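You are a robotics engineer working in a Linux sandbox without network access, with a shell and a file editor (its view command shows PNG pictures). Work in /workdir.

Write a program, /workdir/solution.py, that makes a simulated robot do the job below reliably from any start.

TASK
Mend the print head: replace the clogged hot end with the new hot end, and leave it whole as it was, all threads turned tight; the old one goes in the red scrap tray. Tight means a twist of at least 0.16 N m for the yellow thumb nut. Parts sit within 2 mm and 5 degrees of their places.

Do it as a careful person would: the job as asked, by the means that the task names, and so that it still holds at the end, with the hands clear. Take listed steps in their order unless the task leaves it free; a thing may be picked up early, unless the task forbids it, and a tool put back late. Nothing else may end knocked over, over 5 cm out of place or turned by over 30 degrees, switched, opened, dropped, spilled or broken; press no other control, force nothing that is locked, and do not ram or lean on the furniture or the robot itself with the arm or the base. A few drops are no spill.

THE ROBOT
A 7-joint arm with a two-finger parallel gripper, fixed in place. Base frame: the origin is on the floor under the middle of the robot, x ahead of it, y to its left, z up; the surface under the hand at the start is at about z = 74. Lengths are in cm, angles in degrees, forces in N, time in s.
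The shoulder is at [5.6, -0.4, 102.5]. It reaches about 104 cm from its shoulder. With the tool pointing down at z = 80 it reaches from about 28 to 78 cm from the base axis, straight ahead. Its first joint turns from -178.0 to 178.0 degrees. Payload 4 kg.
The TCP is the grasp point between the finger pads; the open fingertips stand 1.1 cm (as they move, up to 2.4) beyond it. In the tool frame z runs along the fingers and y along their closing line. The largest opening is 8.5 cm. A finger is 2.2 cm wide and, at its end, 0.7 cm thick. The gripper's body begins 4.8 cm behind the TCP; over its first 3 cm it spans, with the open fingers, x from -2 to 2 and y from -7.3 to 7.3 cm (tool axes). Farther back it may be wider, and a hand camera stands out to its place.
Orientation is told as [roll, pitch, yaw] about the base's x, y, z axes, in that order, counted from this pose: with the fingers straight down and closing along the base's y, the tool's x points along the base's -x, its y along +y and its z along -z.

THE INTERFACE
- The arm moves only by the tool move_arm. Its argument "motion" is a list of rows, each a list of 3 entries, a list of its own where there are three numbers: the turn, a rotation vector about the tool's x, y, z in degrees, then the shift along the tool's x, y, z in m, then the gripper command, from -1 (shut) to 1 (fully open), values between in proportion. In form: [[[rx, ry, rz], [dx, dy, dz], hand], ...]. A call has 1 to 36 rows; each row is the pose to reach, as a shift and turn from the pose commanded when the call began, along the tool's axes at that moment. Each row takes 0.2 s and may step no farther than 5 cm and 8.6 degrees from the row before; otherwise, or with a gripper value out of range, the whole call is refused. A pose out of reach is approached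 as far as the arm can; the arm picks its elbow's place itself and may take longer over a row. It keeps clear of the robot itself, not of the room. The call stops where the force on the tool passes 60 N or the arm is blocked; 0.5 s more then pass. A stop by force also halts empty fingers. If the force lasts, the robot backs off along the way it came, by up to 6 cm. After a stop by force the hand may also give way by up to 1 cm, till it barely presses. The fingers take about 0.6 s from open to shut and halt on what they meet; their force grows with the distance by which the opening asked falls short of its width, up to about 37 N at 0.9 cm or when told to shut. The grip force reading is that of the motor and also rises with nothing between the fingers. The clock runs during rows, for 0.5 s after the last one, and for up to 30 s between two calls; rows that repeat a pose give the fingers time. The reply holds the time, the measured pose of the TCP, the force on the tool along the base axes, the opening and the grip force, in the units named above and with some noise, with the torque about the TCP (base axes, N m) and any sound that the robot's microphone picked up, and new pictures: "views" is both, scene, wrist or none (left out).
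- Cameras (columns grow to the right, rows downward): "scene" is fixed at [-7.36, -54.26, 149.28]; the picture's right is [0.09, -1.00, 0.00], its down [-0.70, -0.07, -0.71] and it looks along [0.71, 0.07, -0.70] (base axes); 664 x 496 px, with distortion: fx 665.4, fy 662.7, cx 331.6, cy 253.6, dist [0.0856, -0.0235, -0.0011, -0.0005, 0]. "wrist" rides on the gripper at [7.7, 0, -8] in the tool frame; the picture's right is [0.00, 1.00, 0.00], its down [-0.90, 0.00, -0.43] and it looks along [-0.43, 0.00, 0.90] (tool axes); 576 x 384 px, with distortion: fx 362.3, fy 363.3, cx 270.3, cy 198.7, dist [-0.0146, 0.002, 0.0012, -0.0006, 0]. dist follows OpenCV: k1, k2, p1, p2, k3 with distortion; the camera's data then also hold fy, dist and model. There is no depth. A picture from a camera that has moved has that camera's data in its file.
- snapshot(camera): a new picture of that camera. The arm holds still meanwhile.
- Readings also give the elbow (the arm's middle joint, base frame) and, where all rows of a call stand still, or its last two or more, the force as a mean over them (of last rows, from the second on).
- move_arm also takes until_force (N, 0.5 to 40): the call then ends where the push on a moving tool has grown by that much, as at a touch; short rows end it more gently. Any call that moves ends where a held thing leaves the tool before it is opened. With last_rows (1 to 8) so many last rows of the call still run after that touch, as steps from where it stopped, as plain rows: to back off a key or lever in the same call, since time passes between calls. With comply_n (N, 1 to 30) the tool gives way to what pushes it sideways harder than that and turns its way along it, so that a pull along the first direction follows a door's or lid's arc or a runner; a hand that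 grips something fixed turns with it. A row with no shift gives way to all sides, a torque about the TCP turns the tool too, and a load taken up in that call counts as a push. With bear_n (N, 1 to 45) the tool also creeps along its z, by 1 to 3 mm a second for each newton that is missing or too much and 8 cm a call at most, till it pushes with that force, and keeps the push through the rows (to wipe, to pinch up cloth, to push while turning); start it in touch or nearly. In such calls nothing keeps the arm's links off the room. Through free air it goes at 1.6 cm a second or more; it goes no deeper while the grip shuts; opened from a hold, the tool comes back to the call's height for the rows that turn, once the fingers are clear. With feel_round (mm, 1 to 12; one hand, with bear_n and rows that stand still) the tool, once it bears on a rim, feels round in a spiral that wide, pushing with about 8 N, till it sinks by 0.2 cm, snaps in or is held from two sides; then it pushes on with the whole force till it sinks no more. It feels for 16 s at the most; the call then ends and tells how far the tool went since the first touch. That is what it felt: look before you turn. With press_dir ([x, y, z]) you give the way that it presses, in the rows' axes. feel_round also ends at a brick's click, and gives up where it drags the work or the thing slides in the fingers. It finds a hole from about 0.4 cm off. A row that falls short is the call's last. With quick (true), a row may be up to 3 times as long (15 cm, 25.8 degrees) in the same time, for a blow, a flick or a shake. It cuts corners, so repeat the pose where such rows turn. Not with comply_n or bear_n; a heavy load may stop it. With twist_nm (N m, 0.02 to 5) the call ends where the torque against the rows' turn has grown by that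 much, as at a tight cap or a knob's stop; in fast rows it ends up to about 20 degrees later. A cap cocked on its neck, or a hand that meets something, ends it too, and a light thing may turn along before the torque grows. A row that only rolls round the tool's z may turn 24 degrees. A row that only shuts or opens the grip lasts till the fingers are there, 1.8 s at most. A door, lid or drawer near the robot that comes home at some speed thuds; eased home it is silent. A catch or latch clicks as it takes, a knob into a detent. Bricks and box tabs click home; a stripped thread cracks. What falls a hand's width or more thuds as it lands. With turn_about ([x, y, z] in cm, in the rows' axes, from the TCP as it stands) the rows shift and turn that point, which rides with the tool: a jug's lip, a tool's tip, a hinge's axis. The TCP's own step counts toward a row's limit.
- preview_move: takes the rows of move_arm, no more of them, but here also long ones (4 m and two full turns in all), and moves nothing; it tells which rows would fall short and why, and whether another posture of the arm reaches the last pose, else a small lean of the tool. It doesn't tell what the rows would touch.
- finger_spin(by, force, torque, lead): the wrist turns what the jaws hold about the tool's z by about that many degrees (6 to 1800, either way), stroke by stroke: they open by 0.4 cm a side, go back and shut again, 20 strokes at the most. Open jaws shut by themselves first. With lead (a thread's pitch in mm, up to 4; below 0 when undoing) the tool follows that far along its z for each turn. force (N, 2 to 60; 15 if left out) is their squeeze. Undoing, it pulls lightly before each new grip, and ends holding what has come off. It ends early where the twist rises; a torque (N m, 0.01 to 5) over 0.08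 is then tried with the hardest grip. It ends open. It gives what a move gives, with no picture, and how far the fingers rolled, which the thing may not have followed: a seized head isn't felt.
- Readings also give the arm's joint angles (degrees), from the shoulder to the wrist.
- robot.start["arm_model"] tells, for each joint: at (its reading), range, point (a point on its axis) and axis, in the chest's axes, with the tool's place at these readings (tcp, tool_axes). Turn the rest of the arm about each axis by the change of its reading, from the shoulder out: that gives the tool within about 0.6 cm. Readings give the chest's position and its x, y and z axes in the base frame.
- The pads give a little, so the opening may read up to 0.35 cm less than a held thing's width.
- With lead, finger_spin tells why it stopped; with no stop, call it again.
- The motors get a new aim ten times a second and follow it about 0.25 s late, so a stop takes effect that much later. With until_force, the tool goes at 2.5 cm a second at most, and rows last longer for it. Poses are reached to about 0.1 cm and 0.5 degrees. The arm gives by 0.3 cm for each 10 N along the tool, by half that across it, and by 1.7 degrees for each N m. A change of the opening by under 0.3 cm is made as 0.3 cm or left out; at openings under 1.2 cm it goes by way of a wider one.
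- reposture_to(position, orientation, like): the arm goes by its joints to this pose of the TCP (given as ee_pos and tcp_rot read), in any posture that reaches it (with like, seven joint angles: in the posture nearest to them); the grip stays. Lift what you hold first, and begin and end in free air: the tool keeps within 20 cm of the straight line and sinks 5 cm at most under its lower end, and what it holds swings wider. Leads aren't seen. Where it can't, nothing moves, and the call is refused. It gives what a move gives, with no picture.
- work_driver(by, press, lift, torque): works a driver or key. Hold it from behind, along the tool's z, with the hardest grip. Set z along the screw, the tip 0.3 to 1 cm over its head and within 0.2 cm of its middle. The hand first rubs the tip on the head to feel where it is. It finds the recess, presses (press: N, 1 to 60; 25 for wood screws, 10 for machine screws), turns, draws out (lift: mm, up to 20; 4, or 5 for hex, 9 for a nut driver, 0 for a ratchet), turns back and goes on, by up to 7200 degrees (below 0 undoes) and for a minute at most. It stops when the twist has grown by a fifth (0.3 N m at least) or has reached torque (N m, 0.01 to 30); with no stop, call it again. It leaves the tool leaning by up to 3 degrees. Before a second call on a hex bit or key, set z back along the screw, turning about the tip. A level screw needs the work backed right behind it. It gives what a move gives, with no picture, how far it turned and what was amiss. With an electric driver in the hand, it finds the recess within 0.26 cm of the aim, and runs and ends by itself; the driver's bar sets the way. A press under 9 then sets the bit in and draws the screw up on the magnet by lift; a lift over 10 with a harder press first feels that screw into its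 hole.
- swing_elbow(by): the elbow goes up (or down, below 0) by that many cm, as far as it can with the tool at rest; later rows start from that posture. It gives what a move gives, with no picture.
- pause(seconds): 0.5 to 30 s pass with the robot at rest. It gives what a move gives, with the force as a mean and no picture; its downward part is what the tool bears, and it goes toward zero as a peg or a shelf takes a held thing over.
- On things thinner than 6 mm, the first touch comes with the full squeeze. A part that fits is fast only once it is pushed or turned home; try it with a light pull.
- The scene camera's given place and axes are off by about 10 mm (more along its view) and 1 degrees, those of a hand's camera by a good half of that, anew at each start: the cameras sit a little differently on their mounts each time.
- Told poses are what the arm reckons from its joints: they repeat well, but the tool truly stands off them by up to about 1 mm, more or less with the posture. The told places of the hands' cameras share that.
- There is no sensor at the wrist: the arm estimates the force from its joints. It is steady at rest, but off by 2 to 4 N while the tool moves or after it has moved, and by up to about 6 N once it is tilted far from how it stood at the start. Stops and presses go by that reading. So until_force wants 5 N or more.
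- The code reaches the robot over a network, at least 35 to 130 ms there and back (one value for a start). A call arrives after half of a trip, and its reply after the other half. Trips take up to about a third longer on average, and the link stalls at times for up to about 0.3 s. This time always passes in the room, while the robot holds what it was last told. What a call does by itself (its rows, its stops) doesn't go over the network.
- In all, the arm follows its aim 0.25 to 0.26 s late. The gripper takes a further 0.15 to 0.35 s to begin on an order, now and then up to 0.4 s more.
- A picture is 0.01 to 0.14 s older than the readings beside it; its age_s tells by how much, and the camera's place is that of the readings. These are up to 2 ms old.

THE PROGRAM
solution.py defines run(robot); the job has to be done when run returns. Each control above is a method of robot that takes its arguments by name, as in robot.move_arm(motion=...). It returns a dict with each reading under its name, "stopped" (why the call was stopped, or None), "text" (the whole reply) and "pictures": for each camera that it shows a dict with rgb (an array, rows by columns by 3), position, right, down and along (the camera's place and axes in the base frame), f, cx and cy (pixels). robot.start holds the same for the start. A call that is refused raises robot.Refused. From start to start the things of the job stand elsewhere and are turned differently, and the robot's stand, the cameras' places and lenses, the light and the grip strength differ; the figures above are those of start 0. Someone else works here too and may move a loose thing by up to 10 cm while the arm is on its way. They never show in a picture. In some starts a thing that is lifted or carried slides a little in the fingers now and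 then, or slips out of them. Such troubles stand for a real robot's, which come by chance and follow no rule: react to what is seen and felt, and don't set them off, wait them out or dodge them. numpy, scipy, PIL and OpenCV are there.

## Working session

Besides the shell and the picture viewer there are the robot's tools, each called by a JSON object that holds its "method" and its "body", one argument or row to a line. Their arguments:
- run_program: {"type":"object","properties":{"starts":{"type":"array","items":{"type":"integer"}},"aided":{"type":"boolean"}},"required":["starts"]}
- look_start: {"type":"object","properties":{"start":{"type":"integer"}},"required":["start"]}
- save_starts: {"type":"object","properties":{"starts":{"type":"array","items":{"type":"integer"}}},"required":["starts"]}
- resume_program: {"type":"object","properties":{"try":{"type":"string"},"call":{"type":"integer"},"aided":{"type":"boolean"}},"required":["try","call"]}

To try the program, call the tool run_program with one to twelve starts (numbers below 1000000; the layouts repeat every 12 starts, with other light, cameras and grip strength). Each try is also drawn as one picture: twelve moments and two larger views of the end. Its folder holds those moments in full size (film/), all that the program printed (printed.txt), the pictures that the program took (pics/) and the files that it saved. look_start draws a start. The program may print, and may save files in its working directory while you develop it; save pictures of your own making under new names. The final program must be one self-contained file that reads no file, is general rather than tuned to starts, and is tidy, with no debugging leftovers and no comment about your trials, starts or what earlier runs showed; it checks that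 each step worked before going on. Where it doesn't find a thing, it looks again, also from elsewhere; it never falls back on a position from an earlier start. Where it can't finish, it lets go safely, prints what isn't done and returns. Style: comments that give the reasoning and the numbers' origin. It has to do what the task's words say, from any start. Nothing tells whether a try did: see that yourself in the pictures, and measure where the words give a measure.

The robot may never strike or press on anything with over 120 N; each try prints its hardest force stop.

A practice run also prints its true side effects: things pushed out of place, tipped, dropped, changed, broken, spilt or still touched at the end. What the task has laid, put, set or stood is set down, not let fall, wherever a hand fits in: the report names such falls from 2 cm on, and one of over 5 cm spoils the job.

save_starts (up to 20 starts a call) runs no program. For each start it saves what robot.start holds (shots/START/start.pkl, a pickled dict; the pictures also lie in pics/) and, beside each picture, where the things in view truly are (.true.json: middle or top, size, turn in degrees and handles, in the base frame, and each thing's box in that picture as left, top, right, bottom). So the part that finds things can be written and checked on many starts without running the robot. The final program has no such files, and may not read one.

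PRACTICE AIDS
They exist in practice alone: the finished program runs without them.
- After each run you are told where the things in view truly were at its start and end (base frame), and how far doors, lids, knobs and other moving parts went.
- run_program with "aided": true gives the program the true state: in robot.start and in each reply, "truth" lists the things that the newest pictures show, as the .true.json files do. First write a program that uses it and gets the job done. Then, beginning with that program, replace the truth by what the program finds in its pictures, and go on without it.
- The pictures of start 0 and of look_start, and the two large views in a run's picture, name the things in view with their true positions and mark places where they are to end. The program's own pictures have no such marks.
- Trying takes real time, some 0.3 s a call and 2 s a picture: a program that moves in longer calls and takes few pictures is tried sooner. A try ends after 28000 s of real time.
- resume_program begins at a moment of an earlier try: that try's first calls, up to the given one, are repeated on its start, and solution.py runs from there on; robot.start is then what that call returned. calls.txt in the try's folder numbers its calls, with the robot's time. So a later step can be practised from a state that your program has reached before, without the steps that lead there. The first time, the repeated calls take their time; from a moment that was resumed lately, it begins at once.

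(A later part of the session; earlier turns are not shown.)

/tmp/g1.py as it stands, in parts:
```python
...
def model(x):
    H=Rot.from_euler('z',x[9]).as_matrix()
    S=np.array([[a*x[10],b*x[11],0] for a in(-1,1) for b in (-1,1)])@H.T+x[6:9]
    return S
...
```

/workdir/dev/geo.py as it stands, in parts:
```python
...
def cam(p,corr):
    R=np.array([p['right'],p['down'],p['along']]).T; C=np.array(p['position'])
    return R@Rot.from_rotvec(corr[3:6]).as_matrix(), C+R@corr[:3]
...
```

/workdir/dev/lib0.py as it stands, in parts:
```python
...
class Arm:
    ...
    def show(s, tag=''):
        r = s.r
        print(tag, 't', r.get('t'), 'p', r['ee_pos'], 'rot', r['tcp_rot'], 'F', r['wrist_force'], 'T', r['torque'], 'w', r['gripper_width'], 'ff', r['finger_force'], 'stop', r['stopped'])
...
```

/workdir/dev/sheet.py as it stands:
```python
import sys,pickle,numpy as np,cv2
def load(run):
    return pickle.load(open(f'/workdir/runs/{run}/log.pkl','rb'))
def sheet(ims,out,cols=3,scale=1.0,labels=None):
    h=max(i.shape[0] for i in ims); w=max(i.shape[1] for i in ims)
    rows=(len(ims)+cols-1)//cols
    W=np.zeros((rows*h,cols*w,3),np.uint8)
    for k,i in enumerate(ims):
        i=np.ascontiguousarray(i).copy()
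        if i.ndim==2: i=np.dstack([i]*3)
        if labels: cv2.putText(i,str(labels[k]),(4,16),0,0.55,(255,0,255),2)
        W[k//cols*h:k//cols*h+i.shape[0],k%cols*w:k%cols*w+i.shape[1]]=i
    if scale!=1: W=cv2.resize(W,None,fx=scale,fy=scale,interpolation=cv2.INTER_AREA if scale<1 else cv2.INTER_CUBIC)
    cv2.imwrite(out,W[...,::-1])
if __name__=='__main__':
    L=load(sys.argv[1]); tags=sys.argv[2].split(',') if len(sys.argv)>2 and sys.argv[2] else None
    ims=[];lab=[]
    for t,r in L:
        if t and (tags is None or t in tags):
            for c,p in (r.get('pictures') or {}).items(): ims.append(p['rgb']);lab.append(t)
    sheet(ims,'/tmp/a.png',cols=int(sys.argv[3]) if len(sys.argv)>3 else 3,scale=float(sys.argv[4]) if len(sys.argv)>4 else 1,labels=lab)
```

View /tmp/a.png

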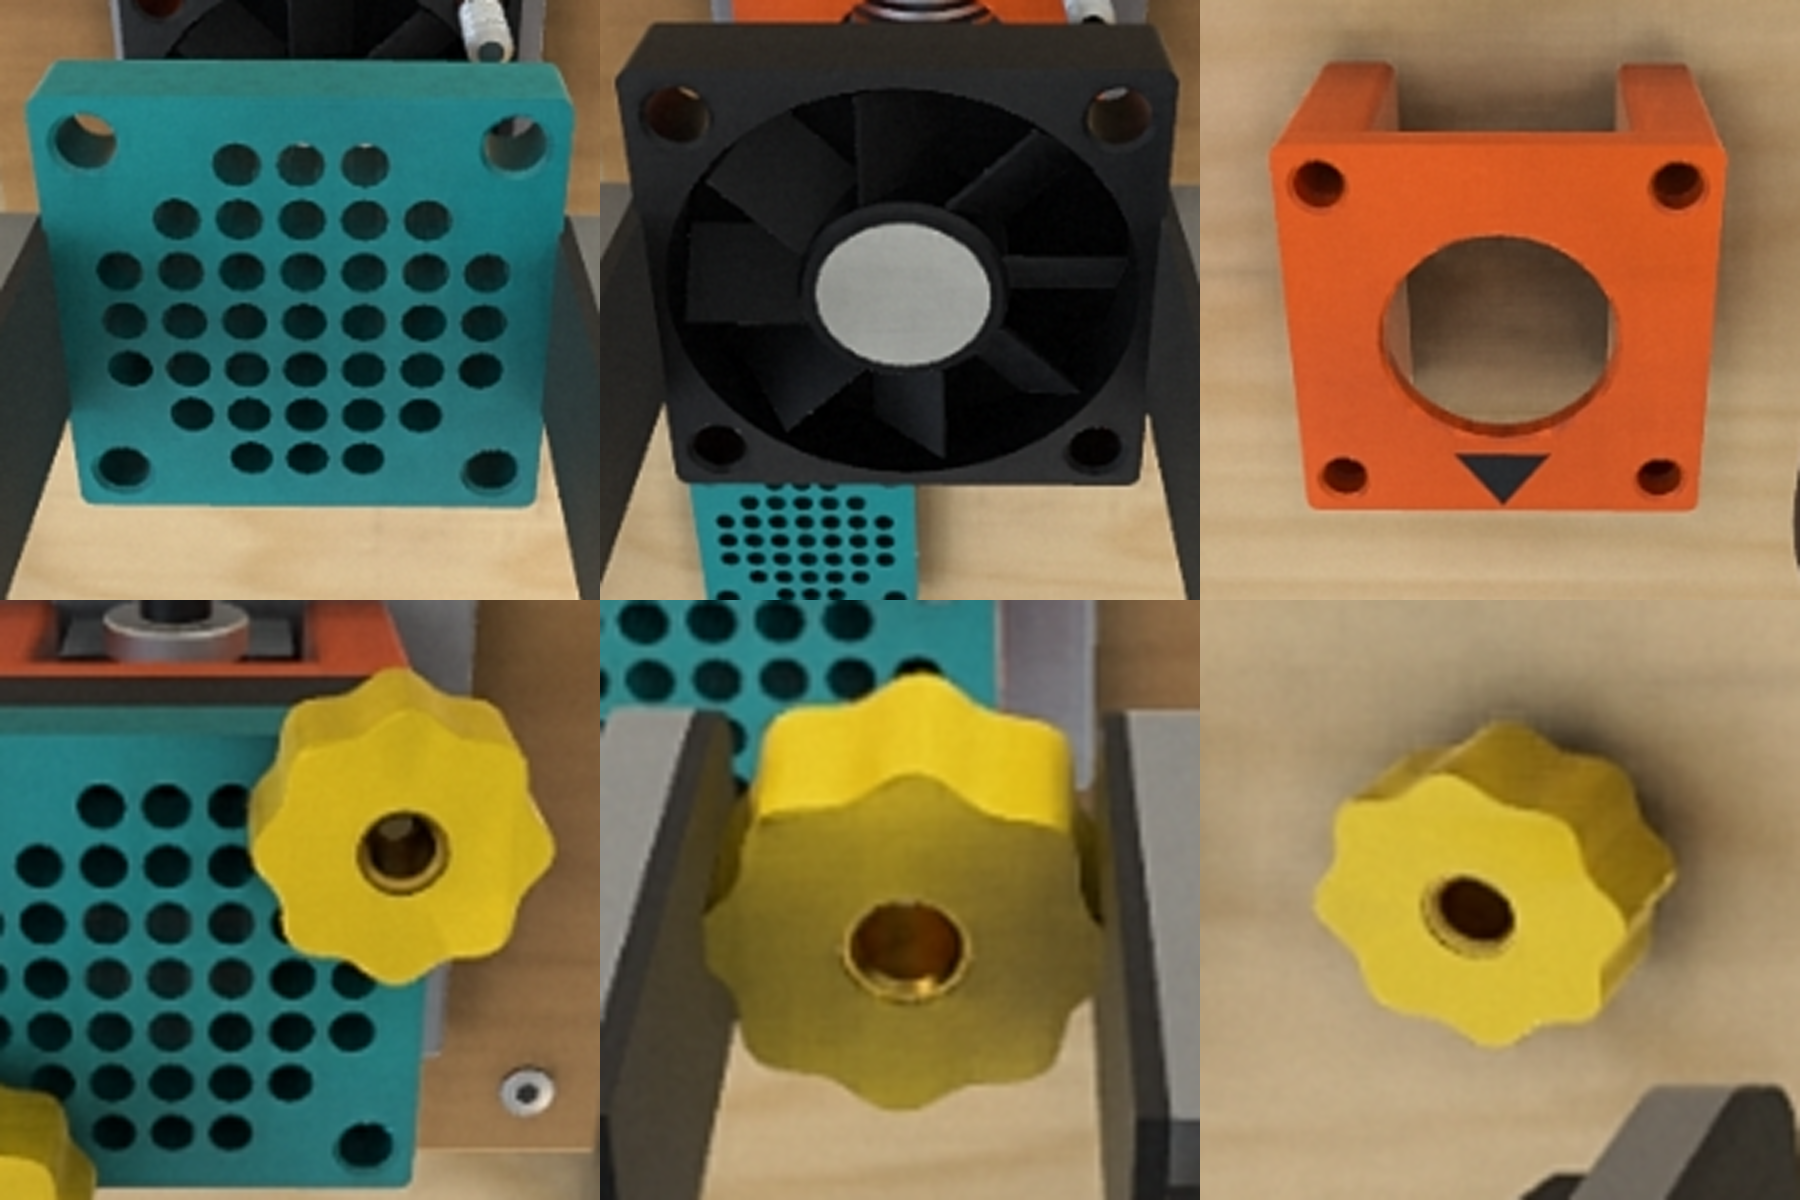

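```bash
cd /workdir && cat > dev/p1_geom.py <<'EOF'
import cv2
import numpy as np
from scipy.ndimage import gaussian_filter1d
from scipy.optimize import least_squares
from scipy.spatial.transform import Rotation

# --------------------------------------------------------------------------------------
# Frames. A pose is a 4 x 4 matrix; lengths are in cm and angles in degrees throughout.
# --------------------------------------------------------------------------------------


def frame(x=0.0, y=0.0, z=0.0, yaw=0.0):
    """An upright pose."""
    c, s = np.cos(np.radians(yaw)), np.sin(np.radians(yaw))
    return np.array([[c, -s, 0, x], [s, c, 0, y], [0, 0, 1, z], [0, 0, 0, 1.0]])


def screw_motion(six):
    """The pose for a shift (three numbers) and a rotation vector (three more)."""
    pose = np.eye(4)
    pose[:3, :3] = cv2.Rodrigues(np.radians(np.array(six[3:], float)))[0]
    pose[:3, 3] = six[:3]
    return pose


def six_of(pose):
    """The inverse of screw_motion."""
    return np.r_[pose[:3, 3], Rotation.from_matrix(pose[:3, :3]).as_rotvec(degrees=True)]


def carry(pose, points):
    """Points given in the pose's own frame, told in its parent's."""
    return np.asarray(points, float) @ pose[:3, :3].T + pose[:3, 3]


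def wrap(angle, period=360.0):
    return (angle + period / 2) % period - period / 2


def yaw_of(pose):
    return np.degrees(np.arctan2(pose[1, 0], pose[0, 0]))


def lean_of(pose):
    """The angle between the pose's z and the vertical."""
    return np.degrees(np.arccos(np.clip(pose[2, 2], -1, 1)))


def upright(pose):
    return frame(*pose[:3, 3], yaw_of(pose))


def box(x0, x1, y0, y1, z0, z1):
    return np.array([[x, y, z] for x in (x0, x1) for y in (y0, y1) for z in (z0, z1)], float)


inv = np.linalg.inv
# The tool's axes with the fingers straight down. In an upright "hand" frame, pose @ DOWN
# is the tool: the fingers close along y and the camera stands out toward -x.
DOWN = np.diag([-1.0, 1.0, -1.0, 1.0])

EOF
cat > dev/p2_vision.py <<'EOF'

# --------------------------------------------------------------------------------------
# Seeing. Each part is a set of edges; a pose is found by drawing those edges onto the
# colour steps in one or more pictures.
# --------------------------------------------------------------------------------------

# RGB weights under which the inside of an edge reads higher than its outside.
BRIGHT = np.array([0.33, 0.34, 0.33])
DARK = -BRIGHT
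TEAL = np.array([-1.0, 0.6, 0.4])
ORANGE = np.array([0.9, -0.6, -0.3])
YELLOW = np.array([0.35, 0.55, -0.9])
BLUE = np.array([-0.7, 0.0, 0.7])
STEEL = np.array([-0.3, 0.0, 0.9])
GREY = np.array([-1.0, 0.0, 1.3])
WOOD = np.array([0.80, 0.70, 0.53])  # the bench top's colour, to which pictures are balanced


class View:
    """One picture, colour balanced, with its camera."""

    def __init__(self, picture, mount_error=np.eye(4)):
        self.told = np.eye(4)
        axes = np.array([picture["right"], picture["down"], picture["along"]], float).T
        self.told[:3, :3] = Rotation.from_matrix(axes).as_matrix()
        self.told[:3, 3] = picture["position"]
        self.pose = self.told @ mount_error
        self.lens = np.array([[picture["f"], 0, picture["cx"]],
                              [0, picture.get("fy", picture["f"]), picture["cy"]], [0, 0, 1.0]])
        self.dist = np.array(picture.get("dist", np.zeros(5)), float)
        self.rgb = self.balanced(np.asarray(picture["rgb"], np.float32) / 255)
        self.hidden = np.zeros(self.rgb.shape[:2], np.uint8)

    @staticmethod
    def balanced(rgb):
        """Scales the channels so that the bench top has the same colour in any light."""
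        pixels = rgb[::4, ::4].reshape(-1, 3)
        r, g, b = pixels.T + 1e-3
        woody = (b / r > 0.52) & (b / r < 0.85) & (g / r > 0.75) & (g / r < 1.1) & (g > 0.3)
        if woody.mean() < 0.03:
            return rgb
        return rgb * (WOOD / np.median(pixels[woody], axis=0)).astype(np.float32)

    def pixels(self, points, pose=None):
        """Where points of the base frame show, seen from pose (the camera's own by default)."""
        pose = self.pose if pose is None else pose
        local = (np.asarray(points, float) - pose[:3, 3]) @ pose[:3, :3]
        depth = np.maximum(local[..., 2], 0.5)
        x, y = local[..., 0] / depth, local[..., 1] / depth
        k1, k2, p1, p2, k3 = self.dist
        r2 = np.minimum(x * x + y * y, 1.5)  # the lens formula folds back far outside the picture
        gain = 1 + r2 * (k1 + r2 * (k2 + r2 * k3))
        u = x * gain + 2 * p1 * x * y + p2 * (r2 + 2 * x * x)
        v = y * gain + p1 * (r2 + 2 * y * y) + 2 * p2 * x * y
        return np.stack([u, v], -1) * np.diag(self.lens)[:2] + self.lens[:2, 2]

    def on_level(self, uv, z):
        """Where the rays through these pixels meet the level z."""
        flat = cv2.undistortPoints(np.array(uv, float).reshape(-1, 1, 2), self.lens, self.dist)
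        rays = np.c_[flat.reshape(-1, 2), np.ones(len(flat))] @ self.pose[:3, :3].T
        drop = np.minimum(rays[:, 2:], -0.05)
        return self.pose[:3, 3] + rays * (z - self.pose[2, 3]) / drop

    def sample(self, uv, image=None):
        image = self.rgb if image is None else image
        grid = np.asarray(uv, np.float32).reshape(-1, 2)
        padded = np.zeros((-(-len(grid) // 1024) * 1024, 2), np.float32)  # remap wants a 2-D grid
        padded[:len(grid)] = grid
        out = cv2.remap(image, padded.reshape(-1, 1024, 2), None, cv2.INTER_LINEAR,
                        borderMode=cv2.BORDER_REPLICATE)
        return out.reshape(len(padded), -1)[:len(grid)].reshape(uv.shape[:-1] + image.shape[2:])

    def mask_of(self, solids):
        """The pixels covered by convex solids, each given by its corners in the base frame."""
        mask = np.zeros_like(self.hidden)
        for corners in solids:
            uv = np.clip(self.pixels(corners), -5000, 5000).astype(np.int32)
            cv2.fillConvexPoly(mask, cv2.convexHull(uv), 255)
        return mask

    def shows(self, uv, hidden=None, margin=3):
        rows, columns = self.hidden.shape
        inside = ((uv > margin) & (uv < np.array([columns, rows]) - 1 - margin)).all(-1)
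        return inside & (self.sample(uv, self.hidden if hidden is None else hidden) == 0)


def edges(points, along, outward, colour, weight=1.0):
    """Edge samples as rows: place, direction, way out, RGB weights, and say in the fit."""
    n = len(points)
    columns = [np.broadcast_to(np.asarray(c, float), (n, 3)) for c in (points, along, outward, colour)]
    return np.hstack(columns + [np.full((n, 1), weight)])


def circle(x, y, z, radius, count, colour, weight=1.0):
    angle = (np.arange(count) + 0.5) * 2 * np.pi / count
    out = np.c_[np.cos(angle), np.sin(angle), np.zeros(count)]
    return edges([x, y, z] + radius * out, np.cross([0, 0, 1], out), out, colour, weight)


def line(start, end, count, colour, weight=1.0):
    """A level edge with the inside on its left."""
    way = np.subtract(end, start) / np.linalg.norm(np.subtract(end, start))
    return edges(np.linspace(start, end, count), way, np.cross(way, [0, 0, 1]), colour, weight)


def rectangle(half_x, half_y, z, count, colour, weight=1.0, corner=0.3):
    a, b = half_x - corner, half_y - corner
    return np.vstack([line((-a, -half_y, z), (a, -half_y, z), count, colour, weight),
                      line((half_x, -b, z), (half_x, b, z), count, colour, weight),
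                      line((a, half_y, z), (-a, half_y, z), count, colour, weight),
                      line((-half_x, b, z), (-half_x, -b, z), count, colour, weight)])


def facing(rim, eye):
    """The sine of the angle by which the wall under each edge sample faces the camera."""
    sight = eye - rim[:, :3]
    return (sight * rim[:, 6:9]).sum(1) / np.linalg.norm(sight, axis=1)


def silhouette(rim, z_bottom, eye):
    """A prism's outline: the top rim over hidden walls and the foot of walls that show."""
    rim = rim.copy()
    rim[facing(rim, eye) > 0, 2] = z_bottom
    return rim


def edges_in_picture(view, rim, pose):
    """Pixels and outward unit normals of edge samples."""
    uv = view.pixels(carry(pose, rim[:, :3]))
    along = view.pixels(carry(pose, rim[:, :3] + 0.01 * rim[:, 3:6])) - uv
    out = view.pixels(carry(pose, rim[:, :3] + 0.01 * rim[:, 6:9])) - uv
    normal = along[:, ::-1] * [1, -1] / (np.linalg.norm(along, axis=1, keepdims=True) + 1e-9)
    return uv, normal * np.where((normal * out).sum(1) < 0, -1, 1)[:, None]


def match_edges(view, model, pose, reach, hidden):
    """Seeks each edge sample's colour step within reach pixels across the edge.

    Returns the samples that were found, their pixels and normals, and how many were sought.
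    """
    rim = model(carry(inv(pose), view.pose[:3, 3]))
    uv, normal = edges_in_picture(view, rim, pose)
    seen = view.shows(uv, hidden)
    rim, uv, normal = rim[seen], uv[seen], normal[seen]
    if not len(rim):
        return rim, uv, normal, 0
    steps = np.arange(-reach - 2, reach + 2.01, 0.5)
    across = uv[:, None] + normal[:, None] * steps[:, None]
    along = (normal[:, ::-1] * [1, -1])[:, None]
    colours = sum(view.sample(across + k * along) for k in (-0.8, 0, 0.8)) / 3
    fall = -2 * gaussian_filter1d((colours * rim[:, None, 9:12]).sum(2), 1.4, axis=1, order=1)
    peak = (fall[:, 4:-4] >= fall[:, 3:-5]) & (fall[:, 4:-4] > fall[:, 5:-3])
    nearness = np.exp(-0.5 * (steps[4:-4] / reach) ** 2)
    best = np.argmax(fall[:, 4:-4] * peak * nearness, axis=1)
    rows = np.arange(len(rim))
    before, top, after = (fall[rows, best + k] for k in (3, 4, 5))
    found = peak[rows, best] & (top > 0.012)  # per pixel; the grain stays below this
    shift = steps[best + 4] + 0.25 * (before - after) / np.minimum(before - 2 * top + after, -1e-9)
    return rim[found], (uv + normal * shift[:, None])[found], normal[found], len(rim)


def misses(view, match, pose, camera=None):
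    """How many pixels the matched samples lie off their colour steps."""
    rim, uv, normal, _ = match
    return ((view.pixels(carry(pose, rim[:, :3]), camera) - uv) * normal).sum(1)


def softened(miss, scale):
    """Residuals whose squares sum to Cauchy's loss, so that a wrong match pulls little."""
    return np.sign(miss) * scale * np.sqrt(np.log1p((miss / scale) ** 2))


def fit_pose(views, model, guess, doubt, solids=(), reaches=(6, 4, 2.5, 2)):
    """Refines a part's pose; returns it with the share of its edges that fit within 1 px.

    doubt holds the guess's standard deviations along and about the part's own axes;
    a zero keeps that freedom fixed. solids are things that stand in front of the part.
    """
    doubt = np.asarray(doubt, float)
    masks = [view.hidden | view.mask_of(solids) for view in views]
    change = np.zeros(6)
    for reach in reaches:
        pose = guess @ screw_motion(change * doubt)
        matches = [match_edges(v, model, pose, reach, m) for v, m in zip(views, masks)]

        def residuals(trial):
            moved = guess @ screw_motion(trial * doubt)
            pulls = [softened(misses(v, m, moved), reach / 4) * m[0][:, 12] for v, m in zip(views, matches)]
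            return np.concatenate(pulls + [1.5 * trial])  # neighbouring samples err alike

        change = least_squares(residuals, change, method="lm", max_nfev=100).x
    pose = guess @ screw_motion(change * doubt)
    fitting = sum((abs(misses(v, m, pose)) < 1.0).sum() for v, m in zip(views, matches))
    return pose, fitting / max(sum(m[3] for m in matches), 30)


def search_pose(view, model, guesses, span, step, solids=()):
    """The best of the guessed poses, each shifted over a level grid, and its score.

    The score is the mean colour step across the edges, capped so that no few edges rule.
    """
    hidden = view.hidden | view.mask_of(solids)
    grid = np.arange(-span, span + step / 2, step)
    shifts = np.array([[x, y, 0] for x in grid for y in grid])
    best, best_score = guesses[0], -1.0
    for guess in guesses:
        rim = model(carry(inv(guess), view.pose[:3, 3]))
        rim = rim[np.linspace(0, len(rim) - 1, min(len(rim), 170)).astype(int)]
        normal = edges_in_picture(view, rim, guess)[1]
        uv = view.pixels(carry(guess, rim[:, :3]) + shifts[:, None])
        fall = ((view.sample(uv - 1.8 * normal) - view.sample(uv + 1.8 * normal)) * rim[:, 9:12]).sum(2)
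        seen = view.shows(uv, hidden)
        score = (np.clip(fall, -0.15, 0.15) * seen).sum(1) / np.maximum(seen.sum(1), 0.6 * len(rim)) / 0.15
        if score.max() > best_score:
            best, best_score = frame(*shifts[score.argmax()]) @ guess, score.max()
    return best, best_score

EOF
cat > /tmp/g2.py <<'EOF'
import sys; sys.path.insert(0,'/workdir/dev')
from sheet import *
exec(open('/workdir/dev/p1_geom.py').read()+open('/workdir/dev/p2_vision.py').read())
L=load('003_start7'); pics=[(t,r['pictures']['wrist']) for t,r in L if r.get('pictures') and t in list('bcdefghij')]
fix=screw_motion([0.225,0.417,1.026,-0.07,1.2,-2.85]); head=frame(69.19,-5.12,74,2.86)
holes=[(i,j) for i in range(-3,4) for j in range(-3,4) if i*i+j*j<=10]
def mk(g):
    def m(eye):
        E=[circle(g[0]*i,g[0]*j,6.9,g[1],8,DARK) for i,j in holes]
        E+=[circle(5*a,5*b,g[2],g[3],16,STEEL) for a in(-1,1) for b in (-1,1)]
        E+=[circle(5*a,5*b,g[4],g[5],8,DARK) for a in(-1,1) for b in (-1,1)]
        E+=[silhouette(rectangle(g[6],g[7],g[8],14,GREY),g[9],eye)]
        return np.vstack(E)
    return m
g=np.array([0.6,0.21,1.2,0.38,1.2,0.17,3.6,3.6,2.0,1.2])
head[2,3]=74.05
nuts=[box(a-1.2,a+1.2,-a-1.2,-a+1.2,6.9,8.4) for a in (-2,2)]
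def draw(v,model,pose,s=2):
    im=cv2.resize((np.clip(v.rgb,0,1)*255).astype(np.uint8),None,fx=s,fy=s,interpolation=cv2.INTER_CUBIC)
    rim=model(carry(inv(pose),v.pose[:3,3]))
    for u in v.pixels(carry(pose,rim[:,:3])): cv2.circle(im,tuple(((u+0.5)*s-0.5).round().astype(int).tolist()),1,(255,0,255),-1)
    return im
V=[View(p,fix) for t,p in pics]
sheet([draw(V[k],mk(g),head)[:600,200:850] for k in (1,3,5)],'/tmp/a.png')
EOF
python3 /tmp/g2.py
```

```text
(no output)
```

View /tmp/a.png

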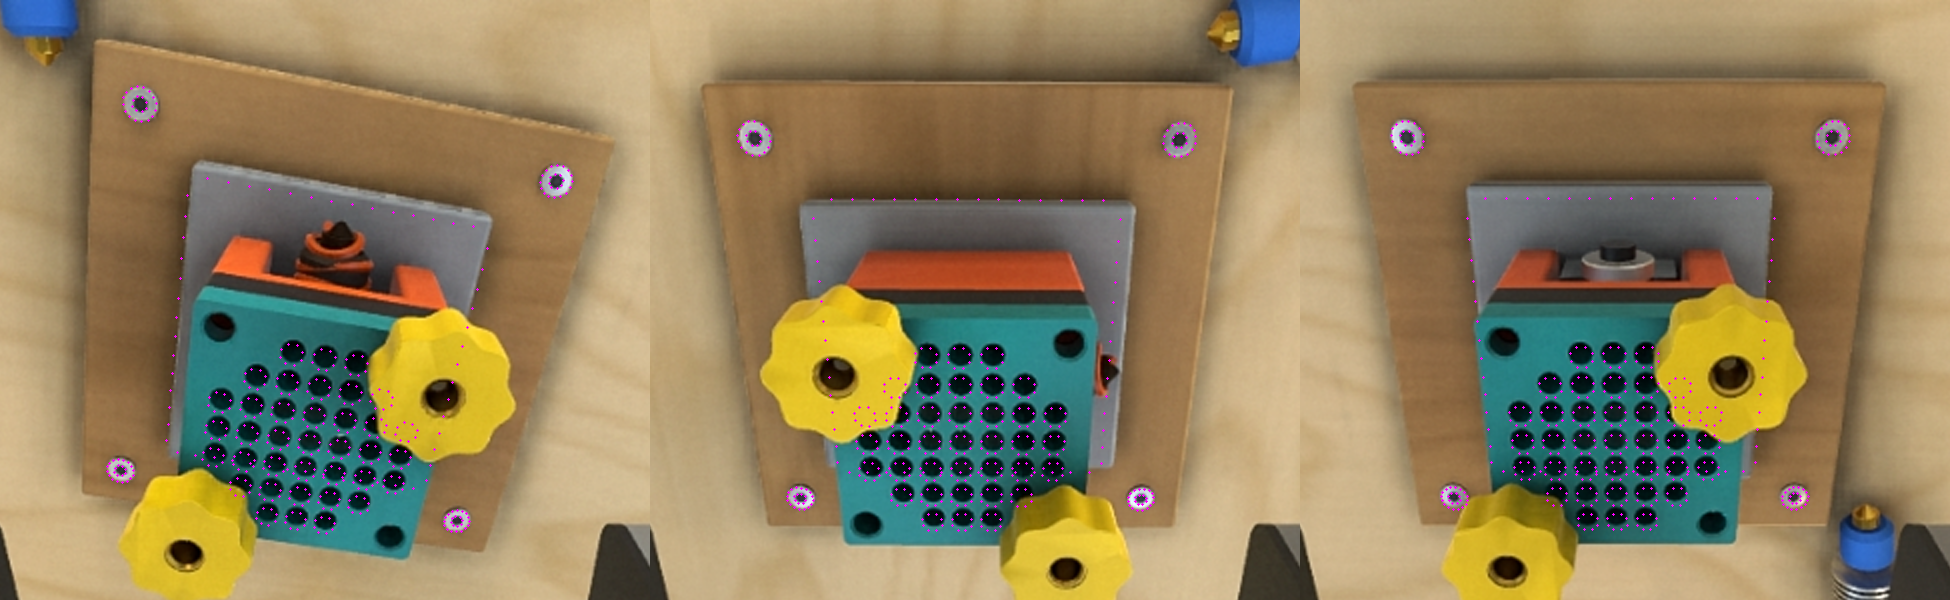

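```bash
cd /workdir && cat > dev/off.py <<'EOF'
import sys; sys.path.insert(0,'/workdir/dev')
from sheet import *
import os
np.set_printoptions(suppress=True,linewidth=200,precision=3)
exec(''.join(open('/workdir/dev/'+f).read() for f in sorted(os.listdir('/workdir/dev')) if f[0]=='p' and f[1].isdigit()))
def draw(v,model,pose,s=2,im=None,col=(255,0,255)):
    if im is None: im=cv2.resize((np.clip(v.rgb,0,1)*255).astype(np.uint8),None,fx=s,fy=s,interpolation=cv2.INTER_CUBIC)
    rim=model(carry(inv(pose),v.pose[:3,3]))
    for u in v.pixels(carry(pose,rim[:,:3])): cv2.circle(im,tuple(((u+0.5)*s-0.5).round().astype(int).tolist()),1,col,-1)
    return im
def around(im,v,pose,s,half=300,p=(0,0,0)):
    u=v.pixels(carry(pose,np.array([p],float)))[0]*s
    return cv2.getRectSubPix(im,(2*half,2*half),(float(round(u[0]))+.5,float(round(u[1]))+.5))
def sfm(views,poses,mk,g,doubt,solids=lambda p:(),reaches=(6,4,2,2),gp=3.0):
    """fit geometry g and per-view poses"""
    g=np.array(g,float); n=len(g); poses=list(poses); doubt=np.array(doubt,float)
    for reach in reaches:
        M=[]
        for v,p in zip(views,poses):
            eye=carry(inv(p),v.pose[:3,3]); rim=mk(g)(eye)
            tagged=lambda e,rim=rim: np.c_[rim,np.arange(len(rim))]
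            m=match_edges(v,tagged,p,reach,v.hidden|v.mask_of(solids(p)))
            J=[]
            for k in range(n):
                g2=g.copy(); g2[k]+=1e-5; r2=mk(g2)(eye)
                d=(r2[:,:3]-rim[:,:3])/1e-5 if len(r2)==len(rim) else 0*rim[:,:3]; d[abs(d)>50]=0
                J.append(d[m[0][:,13].astype(int)])
            M.append((m,np.array(J)))
        def f(x):
            out=[]
            for i,(v,p,(m,J)) in enumerate(zip(views,poses,M)):
                rim=m[0].copy(); rim[:,:3]+=np.tensordot(x[:n],J,1)
                out.append(softened(misses(v,(rim,)+m[1:],p@screw_motion(x[n+6*i:n+6*i+6]*doubt)),reach/4))
            return np.concatenate(out+[x[:n]*gp,x[n:]*0.3])
        r=least_squares(f,np.zeros(n+6*len(views)),method='lm',max_nfev=3000); x=r.x
        g=g+x[:n]; poses=[p@screw_motion(x[n+6*i:n+6*i+6]*doubt) for i,p in enumerate(poses)]
    print('g',g,'med',np.median(abs(r.fun)),'n',len(r.fun))
    return g,poses
EOF
cat > /tmp/g2.py <<'EOF'
exec(open('/workdir/dev/off.py').read())
L=load('003_start7'); pics=[(t,r['pictures']['wrist']) for t,r in L if r.get('pictures') and t in list('bcdefghij')]
fix=screw_motion([0.225,0.417,1.026,-0.07,1.2,-2.85]); head=frame(69.19,-5.12,74.05,2.86)
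holes=[(i,j) for i in range(-3,4) for j in range(-3,4) if i*i+j*j<=10]
def mk(g):
    def m(eye):
        E=[circle(g[0]*i,g[0]*j,6.9,g[1],8,DARK) for i,j in holes]
        E+=[circle(5*a,5*b,g[2],g[3],16,STEEL) for a in(-1,1) for b in (-1,1)]
        E+=[circle(5*a,5*b,g[4],g[5],8,DARK) for a in(-1,1) for b in (-1,1)]
        E+=[silhouette(rectangle(g[6],g[7],g[8],14,GREY),g[9],eye)]
        return np.vstack(E)
    return m
g=np.array([0.6,0.21,1.2,0.38,1.2,0.17,4.0,3.5,2.0,1.2])
def solids(p): return [carry(p,box(a-1.2,a+1.2,-a-1.2,-a+1.2,6.9,8.4)) for a in (-2,2)]
V=[View(p,fix) for t,p in pics]
g,poses=sfm(V,[head]*len(V),mk,g,[1,1,1,3,3,3],solids)
pickle.dump((g,poses),open('/tmp/sfm.pkl','wb'))
# hand-eye from the per-view camera poses
cams=[inv(p)@v.pose for p,v in zip(poses,V)]
def f(x,tilt):
    H=screw_motion(np.r_[x[6:9],x[9:11]*tilt,x[11]]); out=[]
    for c,v in zip(cams,V):
        e=six_of(inv(H)@v.told@screw_motion(x[:6])@inv(c)@np.eye(4)); 
        out.append(np.r_[e[:3]+np.cross(np.radians(e[3:]),[0,0,5]),e[3:]*0.15])
    return np.r_[np.concatenate(out),(x[8]-74),x[9:11]*0.001]
for tilt in (0,1):
    r=least_squares(f,np.r_[np.zeros(6),69,-5,74,0,0,0],args=(tilt,)); print(r.x); print(r.fun[:-3].reshape(-1,6)/[1,1,1,.15,.15,.15])
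EOF
python3 /tmp/g2.py
```

```text
g [0.6   0.221 1.311 0.379 1.331 0.155 3.998 3.599 1.907 1.382] med 0.0649885212109316 n 3318
[ 0.254  0.462  0.908 -0.111  1.094 -2.586 69.187 -5.114 74.     0.     0.     2.581]
[[ 0.01   0.001 -0.008 -0.015 -0.011 -0.004]
 [-0.006  0.011  0.02  -0.02  -0.056 -0.005]
 [-0.004 -0.015  0.011  0.007 -0.056  0.024]
 [-0.011 -0.001 -0.01   0.015 -0.034  0.008]
 [-0.003  0.005 -0.012 -0.011 -0.05   0.007]
 [ 0.013  0.025 -0.003 -0.023 -0.046 -0.01 ]
 [-0.003 -0.009 -0.01  -0.009 -0.035 -0.016]
 [ 0.003 -0.01   0.006  0.014 -0.057 -0.019]
 [ 0.001 -0.008  0.005 -0.017 -0.03   0.015]]
[ 0.302  0.465  0.909 -0.106  0.923 -2.241 69.19  -5.114 74.    -0.006 -0.043  2.196]
[[ 0.01   0.    -0.008 -0.014  0.033 -0.004]
 [-0.006  0.011  0.02  -0.019 -0.01  -0.005]
 [-0.004 -0.015  0.011  0.007 -0.014  0.024]
 [-0.012 -0.001 -0.01   0.016  0.003  0.008]
 [-0.004  0.005 -0.012 -0.003 -0.013  0.007]
 [ 0.012  0.025 -0.003 -0.01  -0.008 -0.01 ]
 [-0.003 -0.009 -0.01   0.005  0.008 -0.016]
 [ 0.003 -0.01   0.005  0.024 -0.006 -0.019]
 [ 0.002 -0.008  0.005 -0.005  0.007  0.015]]
```

```bash
cd /workdir && cat > /tmp/g3.py <<'EOF'
exec(open('/workdir/dev/off.py').read())
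def tool_of(r): 
    T=np.eye(4); T[:3,:3]=Rotation.from_euler('xyz',r['tcp_rot'],degrees=True).as_matrix(); T[:3,3]=r['ee_pos']; return T
holes=[(i,j) for i in range(-3,4) for j in range(-3,4) if i*i+j*j<=10]
GR=np.vstack([circle(.6*i,.6*j,0.8,.22,8,DARK) for i,j in holes])
def base(eye):
    E=[circle(5*a,5*b,1.31,0.379,16,STEEL) for a in(-1,1) for b in (-1,1)]
    E+=[circle(5*a,5*b,1.33,0.155,8,DARK) for a in(-1,1) for b in (-1,1)]
    E+=[silhouette(rectangle(4,3.6,1.91,14,GREY),1.38,eye)]
    return np.vstack(E)
D=[(t,r) for run in ('003_start7','008_start7','009_start7') for t,r in load(run) if r.get('pictures') and 'wrist' in r['pictures'] and t]
r0=dict(D)['g']; mount=inv(tool_of(r0))@View(r0['pictures']['wrist']).told; print(mount)
fix0=screw_motion([0.254,0.462,0.908,-0.111,1.094,-2.586])
for dy in (0,2.58):
  fix=inv(mount)@frame(yaw=-dy)@mount@fix0; print('fix',six_of(fix))
  for t,r in D:
    v=View(r['pictures']['wrist'],fix)
    if t in('grille_before','grille_before90','grille_grip','grille_lift','grille_parked'):
        g=frame(69,-5,80.1) if t not in('grille_lift','grille_parked') else frame(69,-5,83) if t=='grille_lift' else frame(55,-2,74)
        g,s=search_pose(v,lambda e:GR,[g@frame(yaw=a) for a in (0,2.5)],0.4,0.05)
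        p,q=fit_pose([v],lambda e:GR,g,[.3,.3,.3,3,3,3]); print(t,six_of(p),round(q,2),'in hand',six_of(inv(v.told@inv(mount))@p)[:3], r['ee_pos'])
    if t in ('a','b','g','j','grille_grip','shroud_grip','hot_at','old_lift','crl180'):
        g,s=search_pose(v,base,[frame(69,-5,74,a) for a in (0,2.5)],0.8,0.08)
        p,q=fit_pose([v],base,g,[.3,.3,.3,0,0,3]); print('  base',t,six_of(p),round(q,2),r['ee_pos'])
EOF
python3 /tmp/g3.py
```

```text
[[ 0.001  0.902  0.431 -7.86 ]
 [ 1.    -0.001  0.     0.106]
 [ 0.001  0.431 -0.902  7.94 ]
 [ 0.     0.     0.     1.   ]]
fix [ 0.254  0.462  0.908 -0.111  1.094 -2.586]
  base a [69.168 -4.924 73.988  0.     0.     2.583] 0.92 [63.97, -4.93, 99.96]
  base b [69.198 -5.114 73.999  0.     0.     2.579] 0.84 [69.01, -4.94, 92.04]
  base g [69.201 -5.089 73.997  0.     0.     2.562] 0.82 [68.99, -4.93, 85.96]
  base j [69.19  -5.122 74.005  0.     0.     2.592] 0.9 [68.99, -5.02, 92.04]
grille_before [69.194 -5.094 80.096 -0.026 -0.066  2.577] 1.0 in hand [-0.152  0.097 -4.893] [69.03, -5.0, 85.02]
grille_before90 [69.19  -5.01  80.086 -0.062  0.026  2.611] 1.0 in hand [-0.051 -2.012 -4.895] [66.92, -5.02, 84.99]
grille_grip [69.205 -5.138 80.1   -0.038  0.003  2.568] 1.0 in hand [-0.196  0.097 -2.29 ] [69.02, -5.05, 82.41]
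  base grille_grip [69.204 -5.096 73.99   0.     0.     2.58 ] 0.54 [69.02, -5.05, 82.41]
grille_lift [69.158 -5.108 83.053 -0.048 -0.02   2.573] 1.0 in hand [-0.193  0.096 -2.294] [68.98, -5.03, 85.33]
grille_parked [55.175 -2.037 73.967  0.051  0.022  2.61 ] 1.0 in hand [-0.24  -0.008 -7.03 ] [54.94, -2.03, 81.0]
  base shroud_grip [69.209 -5.104 73.979  0.     0.     2.576] 0.53 [68.97, -4.95, 79.37]
  base hot_at [69.172 -5.101 73.98   0.     0.     2.578] 0.59 [68.99, -4.96, 79.22]
  base old_lift [69.174 -5.111 74.017  0.     0.     2.581] 0.91 [68.94, -4.98, 86.0]
  base crl180 [69.204 -5.093 74.023  0.     0.     2.564] 0.97 [68.97, -4.99, 79.91]
fix [ 0.571  0.483  0.918 -0.109 -0.02  -0.259]
  base a [69.174 -5.146 73.989  0.     0.     0.005] 0.92 [63.97, -4.93, 99.96]
  base b [69.196 -5.103 74.     0.     0.    -0.003] 0.84 [69.01, -4.94, 92.04]
  base g [69.194 -5.098 73.997  0.     0.    -0.017] 0.82 [68.99, -4.93, 85.96]
  base j [69.19  -5.131 74.005  0.     0.     0.013] 0.9 [68.99, -5.02, 92.04]
grille_before [69.19  -5.101 80.096 -0.018 -0.064 -0.002] 1.0 in hand [-0.148  0.104 -4.892] [69.03, -5.0, 85.02]
grille_before90 [69.185 -5.101 80.086 -0.054  0.023  0.031] 1.0 in hand [-0.142 -2.007 -4.895] [66.92, -5.02, 84.99]
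grille_grip [69.201 -5.147 80.1   -0.029  0.008 -0.011] 1.0 in hand [-0.191  0.105 -2.29 ] [69.02, -5.05, 82.41]
  base grille_grip [69.201 -5.104 73.99   0.     0.     0.003] 0.54 [69.02, -5.05, 82.41]
grille_lift [69.153 -5.117 83.053 -0.038 -0.014 -0.007] 1.0 in hand [-0.188  0.105 -2.294] [68.98, -5.03, 85.33]
grille_parked [55.175 -2.048 73.967  0.047  0.014  0.032] 1.0 in hand [-0.24   0.003 -7.03 ] [54.94, -2.03, 81.0]
  base shroud_grip [69.203 -5.116 73.979  0.     0.    -0.005] 0.53 [68.97, -4.95, 79.37]
  base hot_at [69.165 -5.111 73.98   0.     0.    -0.003] 0.59 [68.99, -4.96, 79.22]
  base old_lift [69.168 -5.122 74.017  0.     0.     0.002] 0.91 [68.94, -4.98, 86.0]
  base crl180 [69.2   -5.105 74.023  0.     0.    -0.017] 0.97 [68.97, -4.99, 79.91]
```

```bash
cd /workdir && cat > /tmp/g4.py <<'EOF'
exec(open('/tmp/g3.py').read().split('for dy in')[0])
fix=inv(mount)@frame(yaw=-2.58)@mount@fix0
D=[(t,r) for run in ('003_start7','005_start7','006_start7','007_start7') for t,r in load(run) if r.get('pictures') and 'wrist' in r['pictures'] and t]
NUT=circle(0,0,1.5,0.33,24,DARK)
for t,r in D:
    v=View(r['pictures']['wrist'],fix); T=tool_of(r)
    m=inv(T)@v.told
    g,s=search_pose(v,lambda e:GR,[frame(69.1,-5.05,80.1)],0.28,0.04)
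    p,q=fit_pose([v],lambda e:GR,g,[.3,.3,.3,0,0,3]); print(t,r['ee_pos'],r['tcp_rot'],'mount',m[:3,3],'grille',six_of(p)[[0,1,2,5]],round(q,2), r['joint angles'][2], r['wrist_force'])
    if t in('n2','up','n3','n1','n0'):
        z={'up':T[2,3]-1.15}.get(t,82.4)
        g,s=search_pose(v,lambda e:NUT,[frame(T[0,3],T[1,3],z-1.5)],0.7,0.04); print('      nut',g[:3,3],(inv(T)@g)[:3,3])
EOF
python3 /tmp/g4.py
```

```text
[[ 0.001  0.902  0.431 -7.86 ]
 [ 1.    -0.001  0.     0.106]
 [ 0.001  0.431 -0.902  7.94 ]
 [ 0.     0.     0.     1.   ]]
a [63.97, -4.93, 99.96] [0.0, 0.2, 30.1] mount [-7.671 -0.204  7.913] grille [69.18  -5.144 80.063 -0.022] 0.92 2.5 [0.5, 0.3, -0.2]
b [69.01, -4.94, 92.04] [-0.2, -0.2, 30.0] mount [-7.615 -0.165  7.936] grille [69.199 -5.101 80.08   0.008] 0.96 3.3 [0.0, 0.5, -0.1]
c [69.02, -4.93, 85.99] [-0.1, 0.0, 9.7] mount [-7.581 -0.149  7.98 ] grille [69.18  -5.095 80.12  -0.009] 0.93 6.8 [0.2, 0.1, 0.1]
d [68.93, -5.0, 86.1] [-0.1, -0.1, 45.2] mount [-7.673 -0.192  7.943] grille [69.179 -5.126 80.112  0.026] 0.97 -0.3 [0.2, 1.5, 2.0]
e [69.06, -5.0, 85.97] [0.1, 0.0, 90.0] mount [-7.78  -0.106  7.94 ] grille [69.166 -5.109 80.086  0.006] 0.93 -10.7 [0.2, -0.3, -0.1]
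f [68.97, -4.95, 85.92] [-0.1, -0.1, 134.7] mount [-7.856 -0.034  7.954] grille [69.17  -5.114 80.087  0.013] 0.86 -21.0 [0.2, -0.8, -0.1]
g [68.99, -4.93, 85.96] [0.1, 0.0, 179.8] mount [-7.86   0.106  7.94 ] grille [69.187 -5.096 80.091  0.012] 0.92 -29.1 [0.7, 2.0, -0.5]
h [69.03, -5.01, 86.06] [0.0, 0.0, -135.1] mount [-7.715  0.206  7.9  ] grille [69.185 -5.131 80.09  -0.032] 0.97 -38.8 [0.2, 0.3, 0.2]
i [69.0, -5.0, 85.92] [-0.2, 0.3, -89.8] mount [-7.571  0.148  8.001] grille [69.195 -5.131 80.105 -0.047] 0.93 -47.8 [-1.2, -0.3, 0.6]
j [68.99, -5.02, 92.04] [0.3, 0.1, 179.7] mount [-7.844  0.121  7.966] grille [69.184 -5.129 80.099  0.023] 0.92 -30.4 [-0.4, 1.4, 0.8]
w4 [67.01, -2.98, 90.03] [0.0, 0.1, -180.0] mount [-7.864  0.12   7.906] grille [69.208 -5.113 80.075  0.019] 0.97 5.9 [-0.4, -0.8, 0.0]
n1 [67.04, -3.01, 84.05] [0.0, 0.1, -180.0] mount [-7.814  0.13   7.906] grille [69.183 -5.122 80.111 -0.003] 0.92 7.1 [0.1, 2.7, 0.3]
      nut [67.26 -3.15 80.9 ] [-0.215  0.14  -3.15 ]
n2 [66.94, -3.04, 83.18] [0.2, -0.1, 179.9] mount [-7.846  0.104  7.923] grille [69.18  -5.114 80.116 -0.037] 0.89 7.1 [-1.7, 0.4, 5.7]
      nut [67.28 -3.14 80.9 ] [-0.344  0.091 -2.28 ]
n3 [67.01, -3.0, 83.38] [0.2, 0.4, -0.4] mount [-7.565 -0.105  7.958] grille [69.172 -5.103 80.097 -0.122] 0.38 -36.3 [-1.0, 0.6, -1.2]
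      nut [67.15 -3.1  80.9 ] [ 0.158 -0.108 -2.479]
n0 [67.08, -2.98, 83.58] [-0.5, 0.5, -0.8] mount [-7.559 -0.124  7.934] grille [69.172 -5.12  80.097  0.03 ] 0.35 -37.2 [0.3, 1.0, -0.3]
      nut [67.26 -3.16 80.9 ] [ 0.206 -0.154 -2.68 ]
n1 [67.03, -2.98, 83.87] [-0.4, -0.2, -0.6] mount [-7.552 -0.125  7.936] grille [69.179 -5.116 80.114  0.036] 0.34 -37.8 [0.4, 1.0, 0.8]
      nut [67.41 -3.16 80.9 ] [ 0.371 -0.155 -2.972]
n2 [67.02, -3.01, 84.63] [0.0, -0.4, -1.0] mount [-7.564 -0.113  7.903] grille [69.149 -5.101 80.122 -0.128] 0.19 -38.5 [-0.7, 0.6, 0.6]
      nut [66.88 -3.07 80.9 ] [-0.165 -0.062 -3.729]
up [67.05, -3.04, 86.1] [0.0, -0.4, -1.0] mount [-7.575 -0.073  7.943] grille [69.176 -5.103 80.054 -0.103] 0.29 -38.9 [0.8, 0.3, -1.0]
      nut [67.07 -3.1  83.45] [ 0.003 -0.06  -2.65 ]
up [66.99, -3.0, 87.55] [0.1, -0.4, -1.0] mount [-7.504 -0.078  7.963] grille [69.181 -5.107 80.084 -0.087] 0.49 -39.2 [-0.5, 1.5, -0.1]
      nut [67.09 -3.1  84.9 ] [ 0.083 -0.103 -2.65 ]
nut on table [54.96, 4.96, 86.0] [0.0, -0.2, -89.7] mount [-7.592  0.16   7.937] grille [69.189 -5.089 80.149  0.007] 0.81 -19.5 [0.2, 0.8, -0.4]
x [71.05, -7.03, 83.43] [0.1, -0.5, -19.7] mount [-7.527 -0.072  7.936] grille [69.158 -5.138 80.112 -0.027] 0.98 -63.8 [0.4, -0.3, 1.0]
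up [70.99, -7.0, 87.06] [0.2, -0.4, -19.8] mount [-7.497 -0.045  7.953] grille [69.162 -5.132 80.107 -0.015] 1.0 -66.3 [1.2, 1.5, 0.1]
      nut [71.29 -7.18 84.41] [ 0.325 -0.077 -2.652]
```

```bash
cd /workdir
cat > /tmp/g5.py <<'EOF'
exec(open('/tmp/g3.py').read().split('for dy in')[0])
fix=inv(mount)@frame(yaw=-2.58)@mount@fix0
DD={t:View(r['pictures']['wrist'],fix) for t,r in D}
head=frame(69.19,-5.11,74)
ims=[]
# fan
def mkfan(g):
    return lambda eye: np.vstack([circle(0,0,g[0],g[1],28,BRIGHT),circle(0,0,g[2],g[3],48,DARK),silhouette(rectangle(g[4],g[4],1.0,10,DARK),0,eye)])
names=['fan_before','fan_before90','fan_parked']; V=[DD[n] for n in names]
P=[head@frame(z=5.1)]*2+[frame(47.25,-2.2,74)]
g=[0.95,0.8,1.0,2.3,2.5]
P[2]=search_pose(V[2],mkfan(g),[P[2]],0.4,0.05)[0]
g,P=sfm(V,P,mkfan,g,[.02,.02,.02,0,0,1]); print([six_of(p) for p in P])
ims+=[around(draw(V[2],mkfan(g),P[2],3),V[2],P[2],3,250)]
def mksh(g):
    def m(eye):
        tri=[(g[2],-g[3],3.1),(g[2],g[3],3.1),(g[4],0,3.1)]
        T=[line(np.array(tri[k])*.85+np.array(tri[(k+1)%3])*.15,np.array(tri[k])*.15+np.array(tri[(k+1)%3])*.85,5,-ORANGE) for k in range(3)]
        rim=rectangle(2.5,2.5,3.1,10,ORANGE,corner=.35)
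        return np.vstack([circle(0,0,3.1,g[0],36,-ORANGE)]+[circle(2*a,2*b,3.1-g[5],g[1],10,DARK) for a in(-1,1) for b in (-1,1)]+T+[rim[facing(rim,eye)<0]])
    return m
names=['shroud_before','shroud_before90','shroud_parked']; V=[DD[n] for n in names]
P=[head@frame(z=2)]*2+[frame(47.25,6.9,74)]
g=[1.45,0.27,-1.7,0.55,-2.35,0.05]
P[2]=search_pose(V[2],mksh(g),[P[2]],0.4,0.05)[0]
g,P=sfm(V,P,mksh,g,[.02,.02,.02,0,0,1]); print([six_of(p) for p in P])
ims+=[around(draw(V[2],mksh(g),P[2],3),V[2],P[2],3,250,(0,0,2))]
def mknut(g):
    def m(eye):
        a=np.arange(64)*2*np.pi/64
        rad=lambda a: g[0]+g[1]*np.cos(8*a)+g[2]*np.cos(16*a)
        pt=lambda a: np.c_[rad(a)*np.cos(a),rad(a)*np.sin(a),np.full(len(a),g[5])]
        t=pt(a+1e-4)-pt(a); t/=np.linalg.norm(t,axis=1,keepdims=True)
        rim=edges(pt(a),t,np.cross(t,[0,0,1]),YELLOW)
        rad_=rim.copy(); rad_[:,6:9]=np.c_[np.cos(a),np.sin(a),0*a]
        f=facing(rad_,eye); rim[f>0,2]=g[6]
        return np.vstack([rim,circle(0,0,g[3],g[4],20,-YELLOW)])
    return m
names=list('bcdefghij'); V=[DD[n] for n in names]*2
P=[head@frame(-2,2,6.9)]*9+[head@frame(2,-2,6.9)]*9
g,P=sfm(V,P,mknut,[1.1,0.08,0.01,1.5,0.3,1.5,0],[.01,.01,.01,0,0,1]); print(six_of(P[3]),six_of(P[12]))
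ims+=[around(draw(V[5],mknut(g),P[14],5),V[5],P[14],5,250,(0,0,1))]
# hot end side view, rectified at axis height
def rectify(v,pose,hx,hy,s):
    xs=np.arange(-hx*s,hx*s)/s; ys=np.arange(-hy*s,hy*s)/s
    G=np.stack(list(np.meshgrid(xs,ys))+[np.zeros((len(ys),len(xs)))],-1)
    im=(np.clip(v.sample(v.pixels(carry(pose,G))),0,1)*255).astype(np.uint8)
    for k in range(-8,9): cv2.line(im,(int(hx*s+k*s/2),0),(int(hx*s+k*s/2),25 if k%2==0 else 12),(255,0,255),1)
    return im
hp=frame(60.3+.19,-12.8-.11,75.1,189)@frame(0.3)
sheet(ims,'/tmp/b.png')
a=np.vstack([rectify(DD['new99'],hp,4.2,1.7,178),rectify(DD['hot90'],head@frame(0,0,3.5),4.2,1.7,178)])
b=cv2.imread('/tmp/b.png')[...,::-1]
W=np.zeros((500+a.shape[0],1500,3),np.uint8); W[:500]=b; W[500:,:a.shape[1]]=a; sheet([W],'/tmp/a.png',1,0.8)
EOF
python3 /tmp/g5.py
```

```text
[[ 0.001  0.902  0.431 -7.86 ]
 [ 1.    -0.001  0.     0.106]
 [ 0.001  0.431 -0.902  7.94 ]
 [ 0.     0.     0.     1.   ]]
g [0.981 0.859 0.996 2.309 2.498] med 0.055337246392172974 n 365
[array([69.207, -5.164, 79.1  ,  0.   ,  0.   ,  0.001]), array([69.214, -5.177, 79.069,  0.   ,  0.   ,  0.088]), array([47.296, -2.163, 73.987,  0.   ,  0.   ,  0.105])]
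g [ 1.381  0.285 -1.617  0.602 -2.394  0.045] med 0.17807770919843366 n 351
[array([69.247, -5.115, 76.037,  0.   ,  0.   , -0.028]), array([69.172, -5.172, 76.022,  0.   ,  0.   , -0.151]), array([47.3  ,  6.883, 73.984,  0.   ,  0.   ,  0.009])]
g [1.171 0.069 0.001 1.381 0.295 1.463 0.431] med 0.11097118058058988 n 1624
[67.161 -3.119 80.895  0.     0.    -0.023] [71.159 -7.11  80.892  0.     0.     0.204]
```

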